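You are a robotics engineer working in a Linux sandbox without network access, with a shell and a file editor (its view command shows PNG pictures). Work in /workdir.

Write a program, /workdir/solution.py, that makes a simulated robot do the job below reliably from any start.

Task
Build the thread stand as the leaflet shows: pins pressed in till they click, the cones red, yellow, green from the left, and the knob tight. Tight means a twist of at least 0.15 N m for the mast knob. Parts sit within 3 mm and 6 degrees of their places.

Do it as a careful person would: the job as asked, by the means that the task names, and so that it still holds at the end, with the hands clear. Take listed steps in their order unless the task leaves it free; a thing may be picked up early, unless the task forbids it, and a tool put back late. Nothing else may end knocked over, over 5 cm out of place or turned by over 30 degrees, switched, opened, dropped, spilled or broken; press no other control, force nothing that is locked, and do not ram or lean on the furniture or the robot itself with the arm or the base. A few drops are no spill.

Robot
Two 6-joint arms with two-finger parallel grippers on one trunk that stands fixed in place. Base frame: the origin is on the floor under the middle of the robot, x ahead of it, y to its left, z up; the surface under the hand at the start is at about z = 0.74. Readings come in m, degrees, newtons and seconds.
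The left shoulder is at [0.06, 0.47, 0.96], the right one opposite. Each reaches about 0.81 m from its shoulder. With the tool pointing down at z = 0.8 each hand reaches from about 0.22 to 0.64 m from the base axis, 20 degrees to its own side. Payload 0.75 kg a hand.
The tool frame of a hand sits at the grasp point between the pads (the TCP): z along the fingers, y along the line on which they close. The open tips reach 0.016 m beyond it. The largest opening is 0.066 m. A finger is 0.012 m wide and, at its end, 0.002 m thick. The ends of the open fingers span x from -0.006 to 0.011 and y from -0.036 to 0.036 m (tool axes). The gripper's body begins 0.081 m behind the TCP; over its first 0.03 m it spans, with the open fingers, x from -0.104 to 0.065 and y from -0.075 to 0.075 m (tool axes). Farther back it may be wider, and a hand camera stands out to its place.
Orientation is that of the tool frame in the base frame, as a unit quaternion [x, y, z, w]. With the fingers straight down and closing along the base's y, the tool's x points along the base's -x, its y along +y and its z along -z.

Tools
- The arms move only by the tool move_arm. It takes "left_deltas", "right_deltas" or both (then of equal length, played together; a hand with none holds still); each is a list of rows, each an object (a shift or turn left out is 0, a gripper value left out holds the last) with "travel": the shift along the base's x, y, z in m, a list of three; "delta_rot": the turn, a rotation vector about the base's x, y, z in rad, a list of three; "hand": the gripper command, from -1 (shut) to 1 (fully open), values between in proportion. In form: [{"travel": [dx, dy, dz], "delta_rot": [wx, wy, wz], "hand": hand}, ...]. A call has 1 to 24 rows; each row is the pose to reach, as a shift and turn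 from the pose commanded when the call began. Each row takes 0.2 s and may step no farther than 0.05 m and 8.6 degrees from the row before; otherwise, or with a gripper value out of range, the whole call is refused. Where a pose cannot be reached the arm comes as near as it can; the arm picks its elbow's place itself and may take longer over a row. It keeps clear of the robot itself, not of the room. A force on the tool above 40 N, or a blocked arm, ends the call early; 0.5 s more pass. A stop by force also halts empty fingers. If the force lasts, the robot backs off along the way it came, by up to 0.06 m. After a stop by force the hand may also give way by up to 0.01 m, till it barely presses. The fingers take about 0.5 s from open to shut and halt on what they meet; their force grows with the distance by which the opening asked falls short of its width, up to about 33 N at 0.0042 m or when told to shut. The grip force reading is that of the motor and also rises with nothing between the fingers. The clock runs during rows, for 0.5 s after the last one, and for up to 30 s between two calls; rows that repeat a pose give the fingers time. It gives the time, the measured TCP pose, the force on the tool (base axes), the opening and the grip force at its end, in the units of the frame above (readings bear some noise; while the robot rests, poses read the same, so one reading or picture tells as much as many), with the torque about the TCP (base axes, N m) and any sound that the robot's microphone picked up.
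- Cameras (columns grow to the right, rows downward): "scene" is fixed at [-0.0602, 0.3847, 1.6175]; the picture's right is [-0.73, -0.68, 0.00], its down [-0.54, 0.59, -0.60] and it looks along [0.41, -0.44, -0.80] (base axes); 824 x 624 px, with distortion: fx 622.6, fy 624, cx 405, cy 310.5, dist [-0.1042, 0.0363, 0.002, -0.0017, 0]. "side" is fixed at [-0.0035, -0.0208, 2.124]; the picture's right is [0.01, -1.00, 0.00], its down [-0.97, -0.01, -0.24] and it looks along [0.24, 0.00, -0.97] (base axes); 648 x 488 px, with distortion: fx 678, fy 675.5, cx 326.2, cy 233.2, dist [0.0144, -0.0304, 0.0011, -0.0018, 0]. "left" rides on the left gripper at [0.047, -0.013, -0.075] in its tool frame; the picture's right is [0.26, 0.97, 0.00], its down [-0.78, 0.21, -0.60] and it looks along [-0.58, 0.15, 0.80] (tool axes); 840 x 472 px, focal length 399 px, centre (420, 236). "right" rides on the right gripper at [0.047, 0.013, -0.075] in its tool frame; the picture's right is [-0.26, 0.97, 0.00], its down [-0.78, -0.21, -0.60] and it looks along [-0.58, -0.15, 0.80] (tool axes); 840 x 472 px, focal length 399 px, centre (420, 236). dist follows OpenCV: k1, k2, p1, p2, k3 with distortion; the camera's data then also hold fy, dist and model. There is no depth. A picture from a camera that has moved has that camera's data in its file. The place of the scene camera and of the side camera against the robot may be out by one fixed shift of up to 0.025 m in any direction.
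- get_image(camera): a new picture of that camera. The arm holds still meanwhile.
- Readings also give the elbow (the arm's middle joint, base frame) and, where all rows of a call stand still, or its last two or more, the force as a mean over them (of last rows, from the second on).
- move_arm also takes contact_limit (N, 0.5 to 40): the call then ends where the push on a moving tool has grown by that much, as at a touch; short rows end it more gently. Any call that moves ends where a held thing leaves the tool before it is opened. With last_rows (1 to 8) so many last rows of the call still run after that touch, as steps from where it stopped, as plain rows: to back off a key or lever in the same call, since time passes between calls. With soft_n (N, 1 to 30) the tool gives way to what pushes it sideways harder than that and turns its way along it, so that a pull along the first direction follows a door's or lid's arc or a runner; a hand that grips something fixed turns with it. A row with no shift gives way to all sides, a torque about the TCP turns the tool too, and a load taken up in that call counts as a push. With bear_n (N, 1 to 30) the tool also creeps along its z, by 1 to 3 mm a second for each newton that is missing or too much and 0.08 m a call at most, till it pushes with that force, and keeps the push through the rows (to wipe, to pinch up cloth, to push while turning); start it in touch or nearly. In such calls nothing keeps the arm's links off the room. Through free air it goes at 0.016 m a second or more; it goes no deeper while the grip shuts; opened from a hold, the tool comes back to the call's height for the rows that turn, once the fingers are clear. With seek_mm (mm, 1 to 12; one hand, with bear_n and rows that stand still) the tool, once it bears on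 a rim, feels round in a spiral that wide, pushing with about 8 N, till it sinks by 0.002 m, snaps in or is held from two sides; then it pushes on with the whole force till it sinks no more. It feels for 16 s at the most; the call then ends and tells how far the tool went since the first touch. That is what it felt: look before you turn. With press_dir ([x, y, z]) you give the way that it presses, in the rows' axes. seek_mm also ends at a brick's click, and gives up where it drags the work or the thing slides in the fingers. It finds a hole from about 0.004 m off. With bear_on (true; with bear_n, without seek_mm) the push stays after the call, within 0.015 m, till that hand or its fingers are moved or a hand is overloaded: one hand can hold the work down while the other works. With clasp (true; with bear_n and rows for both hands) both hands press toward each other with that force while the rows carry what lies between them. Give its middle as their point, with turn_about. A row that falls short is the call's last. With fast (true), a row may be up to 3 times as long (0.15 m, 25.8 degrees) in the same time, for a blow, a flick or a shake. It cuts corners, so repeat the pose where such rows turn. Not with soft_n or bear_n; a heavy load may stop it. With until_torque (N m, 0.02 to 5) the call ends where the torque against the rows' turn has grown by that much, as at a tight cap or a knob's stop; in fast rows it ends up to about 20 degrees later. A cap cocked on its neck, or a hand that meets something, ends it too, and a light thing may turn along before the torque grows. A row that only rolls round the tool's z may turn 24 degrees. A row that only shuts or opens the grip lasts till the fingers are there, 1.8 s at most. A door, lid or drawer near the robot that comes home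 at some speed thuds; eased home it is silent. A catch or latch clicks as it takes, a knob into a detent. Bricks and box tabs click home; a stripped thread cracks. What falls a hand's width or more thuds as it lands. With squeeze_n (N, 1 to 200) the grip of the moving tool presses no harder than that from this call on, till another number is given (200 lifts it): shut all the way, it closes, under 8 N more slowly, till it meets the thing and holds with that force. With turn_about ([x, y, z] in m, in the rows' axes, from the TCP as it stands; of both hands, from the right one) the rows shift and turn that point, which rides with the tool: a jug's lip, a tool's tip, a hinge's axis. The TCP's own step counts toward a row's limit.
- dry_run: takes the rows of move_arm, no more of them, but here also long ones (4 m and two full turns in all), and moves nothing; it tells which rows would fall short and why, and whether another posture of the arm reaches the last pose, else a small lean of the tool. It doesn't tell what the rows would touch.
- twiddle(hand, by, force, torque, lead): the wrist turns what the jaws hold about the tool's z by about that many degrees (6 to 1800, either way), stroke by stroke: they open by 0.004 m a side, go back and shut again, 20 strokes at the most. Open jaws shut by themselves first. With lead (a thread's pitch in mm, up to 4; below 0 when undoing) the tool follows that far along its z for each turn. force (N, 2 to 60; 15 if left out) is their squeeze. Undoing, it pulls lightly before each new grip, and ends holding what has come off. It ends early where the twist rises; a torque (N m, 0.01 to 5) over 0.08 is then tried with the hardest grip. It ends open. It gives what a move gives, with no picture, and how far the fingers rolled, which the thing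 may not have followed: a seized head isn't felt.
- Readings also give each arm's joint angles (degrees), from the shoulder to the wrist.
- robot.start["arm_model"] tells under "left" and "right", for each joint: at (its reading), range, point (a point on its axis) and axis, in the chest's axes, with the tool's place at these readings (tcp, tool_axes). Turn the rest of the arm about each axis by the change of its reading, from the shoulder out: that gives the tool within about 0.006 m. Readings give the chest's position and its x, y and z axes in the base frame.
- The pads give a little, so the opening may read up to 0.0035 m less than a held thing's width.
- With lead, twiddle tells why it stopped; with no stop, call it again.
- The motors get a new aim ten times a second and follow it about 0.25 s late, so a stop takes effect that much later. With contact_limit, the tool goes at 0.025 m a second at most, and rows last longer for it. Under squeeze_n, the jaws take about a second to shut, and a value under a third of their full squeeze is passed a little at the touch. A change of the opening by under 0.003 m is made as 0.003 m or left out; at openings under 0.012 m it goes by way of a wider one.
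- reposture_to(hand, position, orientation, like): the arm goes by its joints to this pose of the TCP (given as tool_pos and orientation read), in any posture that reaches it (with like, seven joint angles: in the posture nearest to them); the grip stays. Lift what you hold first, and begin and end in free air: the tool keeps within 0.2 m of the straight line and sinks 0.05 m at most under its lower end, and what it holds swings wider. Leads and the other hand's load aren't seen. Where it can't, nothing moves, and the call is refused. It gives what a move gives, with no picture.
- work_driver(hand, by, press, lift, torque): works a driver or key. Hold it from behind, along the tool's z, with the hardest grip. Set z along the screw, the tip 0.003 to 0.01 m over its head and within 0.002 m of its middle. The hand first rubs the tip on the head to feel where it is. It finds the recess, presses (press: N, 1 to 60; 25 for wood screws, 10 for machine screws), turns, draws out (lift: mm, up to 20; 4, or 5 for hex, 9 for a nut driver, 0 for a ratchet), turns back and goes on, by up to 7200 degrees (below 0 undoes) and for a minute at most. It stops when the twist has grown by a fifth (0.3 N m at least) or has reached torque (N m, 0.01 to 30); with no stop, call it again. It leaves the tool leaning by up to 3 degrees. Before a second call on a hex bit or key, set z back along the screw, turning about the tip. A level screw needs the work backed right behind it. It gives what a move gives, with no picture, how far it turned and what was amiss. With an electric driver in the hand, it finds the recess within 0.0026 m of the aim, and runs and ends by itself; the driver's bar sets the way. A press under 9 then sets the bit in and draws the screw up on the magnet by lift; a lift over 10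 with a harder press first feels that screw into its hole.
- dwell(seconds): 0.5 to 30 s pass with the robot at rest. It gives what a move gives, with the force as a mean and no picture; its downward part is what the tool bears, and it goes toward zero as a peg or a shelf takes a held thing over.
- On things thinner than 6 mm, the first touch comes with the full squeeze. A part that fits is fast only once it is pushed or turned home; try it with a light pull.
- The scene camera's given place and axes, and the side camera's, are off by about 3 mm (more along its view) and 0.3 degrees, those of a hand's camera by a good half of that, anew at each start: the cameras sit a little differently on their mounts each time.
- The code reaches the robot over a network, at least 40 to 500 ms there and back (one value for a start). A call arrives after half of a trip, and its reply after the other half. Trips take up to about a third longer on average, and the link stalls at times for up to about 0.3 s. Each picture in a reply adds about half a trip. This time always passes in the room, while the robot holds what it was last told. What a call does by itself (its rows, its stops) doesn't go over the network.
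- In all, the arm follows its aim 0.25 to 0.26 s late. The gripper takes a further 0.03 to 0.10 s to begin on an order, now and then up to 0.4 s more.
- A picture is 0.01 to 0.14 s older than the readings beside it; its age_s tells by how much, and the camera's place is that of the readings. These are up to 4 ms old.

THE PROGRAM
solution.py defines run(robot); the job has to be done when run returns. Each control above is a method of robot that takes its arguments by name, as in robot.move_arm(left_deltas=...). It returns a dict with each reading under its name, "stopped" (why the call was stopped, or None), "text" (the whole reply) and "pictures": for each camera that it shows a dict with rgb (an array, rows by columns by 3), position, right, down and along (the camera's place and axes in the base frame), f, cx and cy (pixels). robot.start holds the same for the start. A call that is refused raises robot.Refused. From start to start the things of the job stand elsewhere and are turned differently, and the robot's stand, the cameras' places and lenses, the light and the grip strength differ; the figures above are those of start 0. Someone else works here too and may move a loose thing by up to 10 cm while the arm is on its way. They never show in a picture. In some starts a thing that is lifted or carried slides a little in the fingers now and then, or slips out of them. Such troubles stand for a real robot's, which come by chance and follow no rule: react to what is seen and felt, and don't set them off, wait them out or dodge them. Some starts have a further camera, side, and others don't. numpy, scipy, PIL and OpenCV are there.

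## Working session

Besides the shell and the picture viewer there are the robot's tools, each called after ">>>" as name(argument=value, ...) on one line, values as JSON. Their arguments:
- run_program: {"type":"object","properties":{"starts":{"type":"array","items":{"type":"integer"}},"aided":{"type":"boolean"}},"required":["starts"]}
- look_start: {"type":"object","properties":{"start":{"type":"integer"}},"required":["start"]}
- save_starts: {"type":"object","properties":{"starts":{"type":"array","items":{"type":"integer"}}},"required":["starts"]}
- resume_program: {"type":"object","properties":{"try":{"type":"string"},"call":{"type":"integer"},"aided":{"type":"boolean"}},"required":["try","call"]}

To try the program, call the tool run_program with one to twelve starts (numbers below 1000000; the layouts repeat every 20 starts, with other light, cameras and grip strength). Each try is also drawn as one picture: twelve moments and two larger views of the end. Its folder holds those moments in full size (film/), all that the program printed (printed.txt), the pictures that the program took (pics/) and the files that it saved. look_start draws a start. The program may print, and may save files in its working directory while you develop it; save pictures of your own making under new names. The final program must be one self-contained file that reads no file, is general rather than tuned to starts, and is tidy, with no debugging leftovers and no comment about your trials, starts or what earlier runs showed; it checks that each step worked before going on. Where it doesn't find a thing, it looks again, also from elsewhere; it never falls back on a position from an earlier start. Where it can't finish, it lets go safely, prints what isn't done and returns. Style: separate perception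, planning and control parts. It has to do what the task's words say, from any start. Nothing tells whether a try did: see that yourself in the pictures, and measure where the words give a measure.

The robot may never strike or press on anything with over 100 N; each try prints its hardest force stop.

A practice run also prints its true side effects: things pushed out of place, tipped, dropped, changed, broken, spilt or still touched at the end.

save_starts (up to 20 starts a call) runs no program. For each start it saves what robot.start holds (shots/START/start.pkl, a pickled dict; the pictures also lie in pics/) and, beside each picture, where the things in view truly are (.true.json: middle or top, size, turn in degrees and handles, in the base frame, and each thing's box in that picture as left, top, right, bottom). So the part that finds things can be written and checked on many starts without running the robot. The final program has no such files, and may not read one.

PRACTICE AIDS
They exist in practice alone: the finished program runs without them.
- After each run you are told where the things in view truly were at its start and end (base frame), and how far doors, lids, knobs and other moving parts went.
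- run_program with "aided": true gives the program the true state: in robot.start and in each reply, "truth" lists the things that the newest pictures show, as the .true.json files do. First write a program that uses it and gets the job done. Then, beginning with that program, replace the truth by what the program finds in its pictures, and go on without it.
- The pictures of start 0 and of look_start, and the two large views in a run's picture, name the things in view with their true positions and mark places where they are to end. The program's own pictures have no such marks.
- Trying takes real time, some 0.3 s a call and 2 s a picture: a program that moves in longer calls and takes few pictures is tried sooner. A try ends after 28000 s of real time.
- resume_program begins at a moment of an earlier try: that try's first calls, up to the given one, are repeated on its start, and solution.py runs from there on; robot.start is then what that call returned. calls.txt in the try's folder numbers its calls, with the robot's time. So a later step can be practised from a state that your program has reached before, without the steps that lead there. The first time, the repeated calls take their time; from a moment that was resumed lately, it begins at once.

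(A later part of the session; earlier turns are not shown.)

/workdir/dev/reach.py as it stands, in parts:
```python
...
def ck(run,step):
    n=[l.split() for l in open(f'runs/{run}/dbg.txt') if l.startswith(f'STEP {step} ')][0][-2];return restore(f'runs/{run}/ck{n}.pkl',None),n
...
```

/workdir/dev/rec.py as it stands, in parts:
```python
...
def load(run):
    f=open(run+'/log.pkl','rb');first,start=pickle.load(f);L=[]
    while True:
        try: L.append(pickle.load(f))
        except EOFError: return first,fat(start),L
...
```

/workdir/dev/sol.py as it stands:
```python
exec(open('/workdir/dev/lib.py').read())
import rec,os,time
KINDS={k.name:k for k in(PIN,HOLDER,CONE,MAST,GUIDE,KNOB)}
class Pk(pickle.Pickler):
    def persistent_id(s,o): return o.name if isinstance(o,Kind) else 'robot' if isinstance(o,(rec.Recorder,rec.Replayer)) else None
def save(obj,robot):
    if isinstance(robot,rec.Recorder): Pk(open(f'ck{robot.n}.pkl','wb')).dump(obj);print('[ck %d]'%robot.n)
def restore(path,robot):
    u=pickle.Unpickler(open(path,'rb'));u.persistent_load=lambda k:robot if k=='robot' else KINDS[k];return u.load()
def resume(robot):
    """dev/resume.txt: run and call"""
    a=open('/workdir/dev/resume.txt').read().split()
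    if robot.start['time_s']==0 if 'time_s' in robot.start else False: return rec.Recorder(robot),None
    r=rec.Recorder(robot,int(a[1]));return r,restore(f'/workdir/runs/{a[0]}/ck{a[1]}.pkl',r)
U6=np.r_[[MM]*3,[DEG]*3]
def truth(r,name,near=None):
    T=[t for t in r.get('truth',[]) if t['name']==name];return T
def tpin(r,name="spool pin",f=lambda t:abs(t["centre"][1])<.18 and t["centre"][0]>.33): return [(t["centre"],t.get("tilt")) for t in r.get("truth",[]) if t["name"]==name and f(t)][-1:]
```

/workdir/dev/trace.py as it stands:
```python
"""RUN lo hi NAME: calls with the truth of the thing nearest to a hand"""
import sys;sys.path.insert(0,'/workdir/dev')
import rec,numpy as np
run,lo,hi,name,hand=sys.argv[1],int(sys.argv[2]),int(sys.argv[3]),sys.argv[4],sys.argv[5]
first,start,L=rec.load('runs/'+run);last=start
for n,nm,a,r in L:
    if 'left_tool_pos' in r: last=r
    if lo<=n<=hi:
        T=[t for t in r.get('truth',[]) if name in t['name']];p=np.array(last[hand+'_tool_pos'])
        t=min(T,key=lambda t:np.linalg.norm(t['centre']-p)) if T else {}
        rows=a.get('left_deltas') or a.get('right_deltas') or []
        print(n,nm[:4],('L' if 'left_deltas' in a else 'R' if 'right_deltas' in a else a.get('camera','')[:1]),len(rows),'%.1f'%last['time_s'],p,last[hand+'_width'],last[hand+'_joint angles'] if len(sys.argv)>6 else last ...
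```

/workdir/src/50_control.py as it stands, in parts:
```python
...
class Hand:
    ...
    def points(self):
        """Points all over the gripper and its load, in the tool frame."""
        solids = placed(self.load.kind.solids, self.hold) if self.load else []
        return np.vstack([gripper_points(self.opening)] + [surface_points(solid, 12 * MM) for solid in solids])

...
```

View /workdir/start0/pics/000_scene.png

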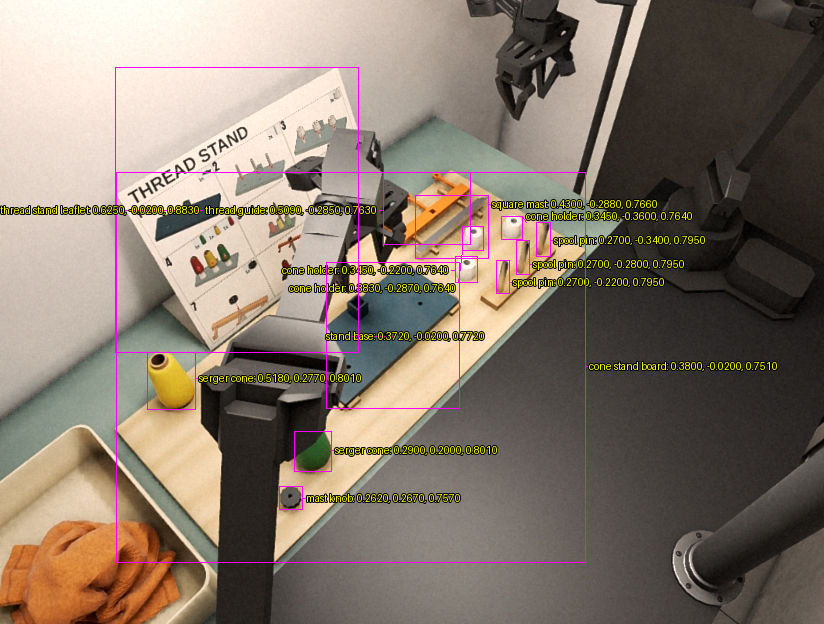

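```bash
cd /workdir; grep -n "STEP 11" -A28 runs/035_start5/dbg.txt | cut -c1-230; grep -h "arc\|fetch knob" runs/035_*/dbg.txt; python3 - <<'E'
import sys;sys.path.insert(0,'dev')
import rec,numpy as np
for s in (3,4,5,6,13,14):
    first,start,L=rec.load('runs/035_start%d'%s)
    print(s,len(L),sum(c[1]=='get_image' for c in L))
E
```

```text
376:STEP 11 knob 801 1234.7
377-  fetch knob left 1.02 0.36 [52.2  32.84 58.48 -2.43 73.01  4.77]
378-   sight knob 0.64 57 [-0.53  0.2   0.05  0.    0.   -0.  ] [0] s046
379-   width 0.0282 hold err [ 0.39  2.37  0.32 -0.06  0.28  0.12]
380-   sight knob 0.59 81 [ 0.17  0.54 -0.09 -0.3  -0.49 -0.  ] [0, 1, 0] s047
381-   sight mast 0.77 133 [-0.05  0.14 -0.    0.08 -0.07  0.6 ] [0, 1, 0] s048
382-    peck [0. 0. 0.] [-0.47  0.47 17.  ] 4.1
383-      lower 0.0 [ 0.27  0.3  14.66] 3.2 ([0.415, 0.03, 0.981], 0, 31.0)
384-      lower 0.0 [-0.03  0.51 13.25] 3.4 ([0.415, 0.03, 0.98], 0, 31.0)
385-      lower 0.0 [-0.24  0.92 11.05] 1.3 ([0.415, 0.03, 0.978], 0, 31.0)
386-      lower 0.0 [ 0.17  0.29 10.29] 2.2 ([0.415, 0.03, 0.977], 0, 31.0)
387-      lower 0.7 [0.12 0.26 7.48] 2.2 ([0.415, 0.03, 0.974], 0, 31.0)
388-      lower 0.0 [0.09 0.09 6.43] 0.9 ([0.415, 0.03, 0.973], 0, 31.0)
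389-      lower 0.0 [ 0.18 -0.09  6.31] 3.9 ([0.415, 0.029, 0.973], 0, 31.0)
390-      lower 1.0 [ 0.12 -0.35  6.31] 6.1 ([0.415, 0.029, 0.973], 0, 31.0)
391-      lower 2.2 [ 0.51 -0.76  6.4 ] 4.3 ([0.415, 0.029, 0.973], 0, 31.0)
392-      lower 3.4 [ 0.08 -0.73  6.36] 3.2 ([0.415, 0.029, 0.973], 0, 31.0)
393-      lower 4.4 [-0.04 -0.82  6.23] 8.7 ([0.415, 0.029, 0.973], 0, 31.0)
394-   arc 65.0 -75.0 6.2289452116118245
395-    stroke 0 6.2 [-0.32, -0.37, 0.12] [ 0.24 -1.55  5.9 ] ([0.415, 0.028, 0.973], 1, -44.0) ([0.386, 0.031, 0.954], 0, -95.0)
396-    stroke 0 5.8 [-0.27, -0.44, 0.13] [1.01 0.29 5.01] ([0.415, 0.03, 0.972], 0, 175.0) ([0.386, 0.033, 0.955], 0, -95.0)
397-    stroke 0 5.5 [-0.18, -0.25, 0.1] [0.88 0.16 5.72] ([0.415, 0.029, 0.972], 0, 35.0) ([0.386, 0.032, 0.954], 0, -95.0)
398-    stroke 0 5.1 [-0.31, -0.43, 0.1] [0.55 0.04 5.34] ([0.415, 0.03, 0.972], 0, -102.0) ([0.386, 0.033, 0.955], 0, -95.0)
399-    stroke 0 4.7 [-0.11, -0.4, 0.17] [1.25 0.21 3.71] ([0.416, 0.03, 0.971], 0, 120.0) ([0.387, 0.033, 0.955], 0, -95.0)
400-    stroke 0 4.3 [0.23, 0.03, 0.02] [1.72 0.08 4.38] ([0.415, 0.029, 0.971], 0, -19.0) ([0.387, 0.031, 0.955], 0, -94.0)
401-    stroke 0 3.9 [-0.29, -0.48, 0.12] [1.43 0.52 2.44] ([0.416, 0.03, 0.971], 0, -158.0) ([0.387, 0.032, 0.955], 0, -95.0)
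402-    stroke 0 3.5 [-0.31, -0.46, 0.13] [0.58 1.41 1.45] ([0.415, 0.031, 0.97], 0, 63.0) ([0.386, 0.033, 0.955], 0, -94.0)
403-    stroke 0 3.1 [-0.04, -0.21, 0.14] [ 0.27 -0.3   2.86] ([0.415, 0.03, 0.97], 0, -77.0) ([0.386, 0.032, 0.954], 0, -94.0)
404-    stroke 0 2.7 [-0.22, -0.39, 0.15] [0.97 0.87 1.46] ([0.416, 0.032, 0.969], 1, 143.0) ([0.387, 0.033, 0.955], 1, -93.0)
  fetch knob right 3.27 1.44 [ 43.97  34.05  60.34  14.52  60.   -33.99]
   arc 35.0 -80.0 7.180221629151134
  fetch knob left 0.8 0.1 [48.15 31.01 61.08 -1.81 81.05  1.99]
   arc 80.0 -80.0 7.100973444778197
  fetch knob left 1.11 0.36 [ 50.02  31.71  60.14   4.56  71.61 -11.45]
   arc 80.0 -70.0 7.0097460823868865
  fetch knob left 1.27 0.36 [43.66 31.4  60.75  1.86 71.43 -2.32]
   arc 75.0 -80.0 7.392596871222179
  fetch knob left 1.02 0.36 [52.2  32.84 58.48 -2.43 73.01  4.77]
   arc 65.0 -75.0 6.2289452116118245
  fetch knob left 1.33 0.36 [52.34 32.85 58.45 -2.74 73.07  5.55]
   arc 65.0 -80.0 0.4800415348470699
  fetch knob left 1.43 0.36 [ 50.31  32.47  59.14   2.15  72.73 -10.76]
3 936 103
4 942 103
5 1140 122
6 654 78
13 995 112
14 1007 132
```

```bash
cd /workdir; grep -n "STEP 11" -A50 runs/035_start5/dbg.txt | sed -n 28,50p | cut -c1-230; python3 dev/trace.py 035_start5 915 945 knob left j | cut -c1-200
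```

```text
403-    stroke 0 3.1 [-0.04, -0.21, 0.14] [ 0.27 -0.3   2.86] ([0.415, 0.03, 0.97], 0, -77.0) ([0.386, 0.032, 0.954], 0, -94.0)
404-    stroke 0 2.7 [-0.22, -0.39, 0.15] [0.97 0.87 1.46] ([0.416, 0.032, 0.969], 1, 143.0) ([0.387, 0.033, 0.955], 1, -93.0)
405-    stroke 0 2.3 [-0.27, -0.25, 0.16] [-0.86 -1.19  3.5 ] ([0.414, 0.03, 0.969], 0, 3.0) ([0.385, 0.032, 0.954], 0, -94.0)
406-    stroke 0 2.0 [-0.23, -0.47, 0.11] [0.56 0.49 0.41] ([0.415, 0.03, 0.969], 0, -138.0) ([0.386, 0.032, 0.955], 0, -94.0)
407-    stroke 0 1.6 [-0.3, -0.2, 0.13] [ 1.47 -0.01  1.96] ([0.415, 0.028, 0.968], 0, 82.0) ([0.386, 0.03, 0.954], 0, -94.0)
408-    stroke 0 1.2 [-0.23, -0.32, 0.12] [0.3  0.12 0.97] ([0.414, 0.029, 0.968], 0, -57.0) ([0.385, 0.03, 0.954], 0, -92.0)
409-    stroke 0 0.8 [-0.2, -0.41, 0.12] [ 0.18 -0.9   0.81] ([0.415, 0.03, 0.967], 0, 168.0) ([0.386, 0.032, 0.955], 0, -92.0)
410-    stroke 0 0.4 [-0.18, -0.39, 0.14] [1.32 0.89 0.57] ([0.415, 0.03, 0.967], 0, 33.0) ([0.386, 0.031, 0.954], 0, -92.0)
411-    stroke 1 0.0 [-0.34, -0.15, -0.08] [-1.67  1.   -0.82] ([0.416, 0.031, 0.967], 0, 21.0) ([0.387, 0.031, 0.955], 0, -91.0)
412-    stroke 2 -0.4 [0.21, 0.12, 0.03] [0.04 0.21 1.31] ([0.415, 0.03, 0.967], 0, 16.0) ([0.387, 0.031, 0.954], 0, -93.0)
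413-   sight thread guide 0.86 250 [ 0.83 -0.44  0.13  0.06 -0.11 -0.99] [0, 1] s049
414-  SETBACK the left arm has no way to its goal
415-  fetch knob left 1.33 0.36 [52.34 32.85 58.45 -2.74 73.07  5.55]
416-   sight knob 0.65 56 [ 0.97 -0.44  0.05 -0.04  0.03 -0.  ] [1] s050
417-   width 0.0283 hold err [ 1.29  0.06  0.84 -0.38 -0.27 -0.01]
418-   sight knob 0.57 72 [ 0.11  0.11  0.08 -0.78  0.84 -0.01] [0, 1, 0] s051
419-   sight mast 0.66 134 [-0.23  0.45 -0.    0.03 -0.36  0.58] [0, 1, 0] s052
420-  SETBACK the left arm stopped in row 2 (left hand): the force on the tool passed its limit at 40 N (the readings are from after the stop); the commanded pose is now the measured one
421-   sight knob 0.57 68 [-0.54  0.74  2.6  -0.16 -0.65  0.  ] [0, 1, 0] s053
422-   sight mast 0.63 141 [-0.23 -0.07 -0.   -0.22  0.27  0.06] [0, 1, 0] s054
423-    peck [0. 0. 0.] [ 0.37 -0.52 29.46] 16.0
424-      lower 0.0 [ 0.06 -1.34 29.42] 17.4 ([0.413, 0.03, 0.997], 2, 22.0)
425-  SETBACK the left arm stopped in row 2 (left hand): the force on the tool passed its limit at 40 N (the readings are from after the stop); the commanded pose is now the measured one
915 get_ r 0 1552.5 [0.4141 0.027  0.9828] 0.0288 [56.4, 42.7, 0.0, 40.7, -14.5, 90.7, 67.3] [0.415, 0.03, 0.967] 0 16.0  
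916 move L 2 1554.3 [0.4145 0.0261 0.9828] 0.0288 [56.6, 44.2, 0.0, 37.9, -14.8, 92.8, 69.8] [0.416, 0.029, 0.967] 0 19.0  
917 move L 2 1556.0 [0.4147 0.0259 0.9816] 0.0448 [56.6, 44.2, 0.0, 38.1, -14.8, 92.6, 69.8] [0.415, 0.03, 0.967] 0 19.0  
918 move L 2 1557.6 [0.4147 0.0259 0.9815] 0.0588 [56.5, 44.2, 0.0, 38.1, -14.8, 92.6, 69.8] [0.415, 0.03, 0.967] 0 19.0  
919 move L 5 1559.4 [0.4142 0.0265 0.9912] 0.0588 [56.5, 44.7, 0.0, 35.3, -14.9, 94.9, 69.2] [0.415, 0.03, 0.967] 0 19.0  
920 move R 2 1560.4 [0.4143 0.0265 0.9912] 0.0588 [56.5, 44.7, 0.0, 35.3, -14.9, 94.9, 69.2] [0.415, 0.03, 0.967] 0 19.0  
921 move R 24 1566.5 [0.4145 0.0264 0.9912] 0.0588 [56.5, 44.8, 0.0, 35.1, -14.9, 95.0, 69.2] [0.415, 0.03, 0.967] 0 19.0  
922 move R 1 1567.3 [0.4145 0.0264 0.9911] 0.0588 [56.5, 44.8, 0.0, 35.1, -14.9, 95.0, 69.2] [0.415, 0.03, 0.967] 0 19.0  
923 move L 2 1568.8 [0.4146 0.0263 0.9907] 0.0658 [56.5, 44.8, 0.0, 35.2, -14.9, 94.9, 69.2] [0.415, 0.03, 0.967] 0 19.0  
924 move L 19 1573.3 [0.404  0.0425 1.0446] 0.0658 [50.6, 29.2, 0.0, 52.3, 1.5, 82.9, -11.1] [0.415, 0.03, 0.967] 0 19.0  
925 get_ l 0 1573.3 [0.404  0.0425 1.0446] 0.0658 [50.6, 29.2, 0.0, 52.3, 1.5, 82.9, -11.1] [0.415, 0.03, 0.967] 0 19.0  
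926 move L 2 1575.5 [0.404  0.0426 1.0449] 0.0448 [50.6, 29.1, 0.0, 52.4, 1.5, 82.9, -11.1] [0.415, 0.03, 0.967] 0 19.0  
927 move L 5 1577.2 [0.4087 0.0381 1.0272] 0.0448 [50.4, 30.6, 0.0, 53.3, 2.0, 80.8, -11.9] [0.415, 0.03, 0.967] 0 19.0  
928 move L 7 1579.2 [0.4153 0.0337 1.0002] 0.0448 [50.3, 31.9, 0.0, 56.2, 1.5, 76.3, -12.1] [0.415, 0.03, 0.967] 0 19.0  
929 move L 6 1581.1 [0.4136 0.0297 0.9893] 0.0448 [50.6, 32.6, 0.0, 57.1, 1.7, 74.9, -11.8] [0.415, 0.03, 0.967] 0 19.0  
930 move L 2 1582.1 [0.4133 0.0275 0.9855] 0.0448 [50.8, 33.0, 0.0, 57.3, 1.8, 74.3, -11.7] [0.415, 0.03, 0.967] 0 19.0  
931 move L 2 1583.2 [0.4139 0.0276 0.9821] 0.0448 [50.7, 33.3, 0.0, 57.4, 2.0, 74.2, -11.8] [0.415, 0.03, 0.967] 0 19.0  
932 move L 2 1584.2 [0.4153 0.0261 0.9817] 0.0448 [50.6, 33.7, 0.0, 56.7, 2.1, 74.4, -11.8] [0.415, 0.03, 0.967] 0 19.0  
933 move L 2 1585.4 [0.4151 0.0259 0.9817] 0.0283 [50.6, 33.8, 0.0, 56.6, 2.1, 74.5, -11.9] [0.416, 0.03, 0.967] 0 19.0  
934 move L 8 1587.7 [0.4154 0.0266 1.0068] 0.0283 [50.6, 34.4, 0.0, 50.6, 2.0, 80.2, -11.3] [0.416, 0.03, 0.992] 0 19.0  
935 move L 6 1589.6 [0.412  0.0267 1.0066] 0.027 [52.5, 32.9, 0.0, 53.5, -2.9, 78.0, 4.7] [0.413, 0.03, 0.991] 1 24.0  
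936 move R 2 1590.6 [0.4119 0.0268 1.0066] 0.027 [52.5, 32.8, 0.0, 53.6, -2.9, 77.9, 4.8] [0.413, 0.031, 0.991] 1 24.0  
937 move R 13 1594.1 [0.4118 0.027  1.0069] 0.027 [52.6, 32.7, 0.0, 53.7, -2.9, 77.9, 4.9] [0.413, 0.031, 0.992] 1 24.0  
938 get_ r 0 1594.1 [0.4118 0.027  1.0069] 0.027 [52.6, 32.7, 0.0, 53.7, -2.9, 77.9, 4.9] [0.413, 0.031, 0.992] 1 24.0  
939 move R 22 1599.5 [0.4116 0.0269 1.0075] 0.027 [52.6, 32.6, 0.0, 53.8, -3.0, 77.9, 5.0] [0.412, 0.031, 0.992] 1 24.0  
940 get_ r 0 1599.5 [0.4116 0.0269 1.0075] 0.027 [52.6, 32.6, 0.0, 53.8, -3.0, 77.9, 5.0] [0.412, 0.031, 0.992] 1 24.0  
941 get_ l 0 1599.5 [0.4116 0.0269 1.0075] 0.027 [52.6, 32.6, 0.0, 53.8, -3.0, 77.9, 5.0] [0.412, 0.031, 0.992] 1 24.0  
942 move L 5 1607.0 [0.416  0.0295 1.0176] 0.027 [52.4, 33.4, 0.0, 50.4, -3.7, 80.8, 5.3] [0.417, 0.033, 1.002] 1 24.0  
943 move L 6 1608.8 [0.4141 0.0279 1.0121] 0.027 [52.5, 32.9, 0.0, 52.5, -3.5, 78.9, 4.7] [0.415, 0.032, 0.997] 1 23.0  
944 move L 2 1609.9 [0.4132 0.0277 1.0121] 0.0269 [52.6, 32.1, 0.0, 53.9, -3.5, 77.5, 4.7] [0.414, 0.032, 0.997] 1 23.0  
945 move L 2 1610.9 [0.4127 0.0261 1.0118] 0.0269 [52.8, 30.9, 0.0, 56.3, -3.6, 74.7, 5.0] [0.414, 0.03, 0.997] 2 23.0  
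```

```bash
cd /workdir; cp -r src /tmp/src_035; grep -h "fetch\|relay" runs/035_*/dbg.txt | awk '{print $1,$2,$3,$4,$5,$6}' | sort | grep -v "pin\|holder" | cut -c1-60 | paste - - - ; python3 - <<'E'
import sys;sys.path.insert(0,'dev')
from reach import *
w,n=ck('035_start3',3)
c=w.hands[0].chain;s,e,wr=c.points[[1,2,4]];print(np.degrees(np.arctan2(*(e-s)[[0,2]])),c.points)
first,start,L=rec.load('runs/035_start3')
for t in start['truth']: print(t)
E
```

```text
fetch green cone left 0.15 0.1	fetch green cone left 0.43 0.36	fetch green cone left 0.43 0.36
fetch green cone left 0.52 0.36	fetch green cone right 0.01 0.0	fetch knob left 0.8 0.1 [48.15
fetch knob left 1.02 0.36 [52.2	fetch knob left 1.11 0.36 [	fetch knob left 1.27 0.36 [43.66
fetch knob left 1.33 0.36 [52.34	fetch knob left 1.43 0.36 [	fetch knob right 3.27 1.44 [
fetch mast right 0.14 0.04 [	fetch mast right 0.14 0.04 [	fetch mast right 0.14 0.04 [
fetch mast right 0.15 0.04 [	fetch mast right 0.15 0.04 [	fetch red cone left 0.0 0.0
fetch red cone left 0.0 0.0	fetch red cone left 0.0 0.0	fetch red cone left 0.01 0.0
fetch red cone left 0.01 0.0	fetch red cone left 0.01 0.0	fetch thread guide right 1.19 0.92
fetch thread guide right 1.3 0.92	fetch thread guide right 1.46 0.92	fetch thread guide right 2.73 2.31
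fetch thread guide right 4.09 3.39	fetch yellow cone left 0.01 0.0	fetch yellow cone left 0.01 0.0
fetch yellow cone left 0.01 0.0	fetch yellow cone left 0.02 0.0	fetch yellow cone left 0.4 0.36
fetch yellow cone left 0.4 0.36	relay 1.4064810374107155 right 0.023079465428437432 [-100. -	relay 1.800621114677055 right 0.09425033315179274 [-100. -16
relay 1.8330161693607896 right 0.05237475192538212 [-100. -4	relay 2.0486764142889387 left 0.009673602275687195 [-124. 16	relay 2.144534657181484 right 0.02780276981830262 [-132. -76
relay 2.2420651508611096 right 0.024531708570583587 [-100. -	relay None left 3.375202437088694 [-136. 88.	relay None right 0.017055579010478914 [-132. -76.
relay None right 2.806681644908226 [ 4.	relay None right 4.182295201320753 [ 4.	
11.221589423829103 [[0.06 0.47 0.91]
 [0.06 0.47 0.96]
 [0.12 0.47 1.26]
 [0.12 0.47 1.46]
 [0.12 0.47 1.56]
 [0.12 0.47 1.66]]
{'name': 'cone holder', 'centre': [0.345, -0.17, 0.764], 'size': [0.039, 0.039, 0.03], 'yaw': -90.0, 'tilt': 0, 'foot_top_z': [0.749, 0.779]}
{'name': 'serger cone', 'centre': [0.397, 0.246, 0.801], 'size': [0.056, 0.056, 0.105], 'yaw': 19.0, 'tilt': 0, 'foot_top_z': [0.749, 0.854]}
{'name': 'cone holder', 'centre': [0.36, -0.229, 0.764], 'size': [0.039, 0.039, 0.03], 'yaw': -54.0, 'tilt': 0, 'foot_top_z': [0.749, 0.779]}
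{'name': 'serger cone', 'centre': [0.45, 0.33, 0.801], 'size': [0.056, 0.056, 0.105], 'yaw': 109.0, 'tilt': 0, 'foot_top_z': [0.749, 0.854]}
{'name': 'cone holder', 'centre': [0.341, -0.337, 0.764], 'size': [0.039, 0.039, 0.03], 'yaw': 165.0, 'tilt': 0, 'foot_top_z': [0.749, 0.779]}
{'name': 'serger cone', 'centre': [0.29, 0.25, 0.801], 'size': [0.056, 0.056, 0.105], 'yaw': -90.0, 'tilt': 0, 'foot_top_z': [0.749, 0.854]}
{'name': 'square mast', 'centre': [0.43, -0.238, 0.766], 'size': [0.014, 0.014, 0.206], 'yaw': 0.0, 'tilt': 90, 'foot_top_z': [0.759, 0.773]}
{'name': 'thread guide', 'centre': [0.509, -0.235, 0.763], 'size': [0.2, 0.082, 0.009], 'yaw': 90.0, 'tilt': 0, 'foot_top_z': [0.759, 0.768]}
{'name': 'spool pin', 'centre': [0.27, -0.17, 0.795], 'size': [0.012, 0.012, 0.087], 'yaw': -90.0, 'tilt': 0, 'foot_top_z': [0.752, 0.839]}
{'name': 'spool pin', 'centre': [0.27, -0.23, 0.795], 'size': [0.012, 0.012, 0.087], 'yaw': -90.0, 'tilt': 0, 'foot_top_z': [0.752, 0.839]}
{'name': 'spool pin', 'centre': [0.27, -0.29, 0.795], 'size': [0.012, 0.012, 0.087], 'yaw': -90.0, 'tilt': 0, 'foot_top_z': [0.752, 0.839]}
{'name': 'mast knob', 'centre': [0.305, 0.327, 0.757], 'size': [0.03, 0.03, 0.016], 'yaw': 95.0, 'tilt': 0, 'foot_top_z': [0.749, 0.765]}
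{'name': 'stand base', 'centre': [0.372, 0.03, 0.772], 'size': [0.27, 0.128, 0.046], 'yaw': -90.0, 'tilt': 0, 'foot_top_z': [0.749, 0.795]}
{'name': 'cone stand board', 'centre': [0.38, 0.03, 0.751], 'size': [0.8, 0.33, 0.023], 'yaw': -90.0, 'tilt': 0, 'foot_top_z': [0.74, 0.763]}
{'name': 'thread stand leaflet', 'centre': [0.625, 0.032, 0.883], 'size': [0.42, 0.145, 0.287], 'yaw': -90.0, 'tilt': 0, 'foot_top_z': [0.74, 1.027]}
```

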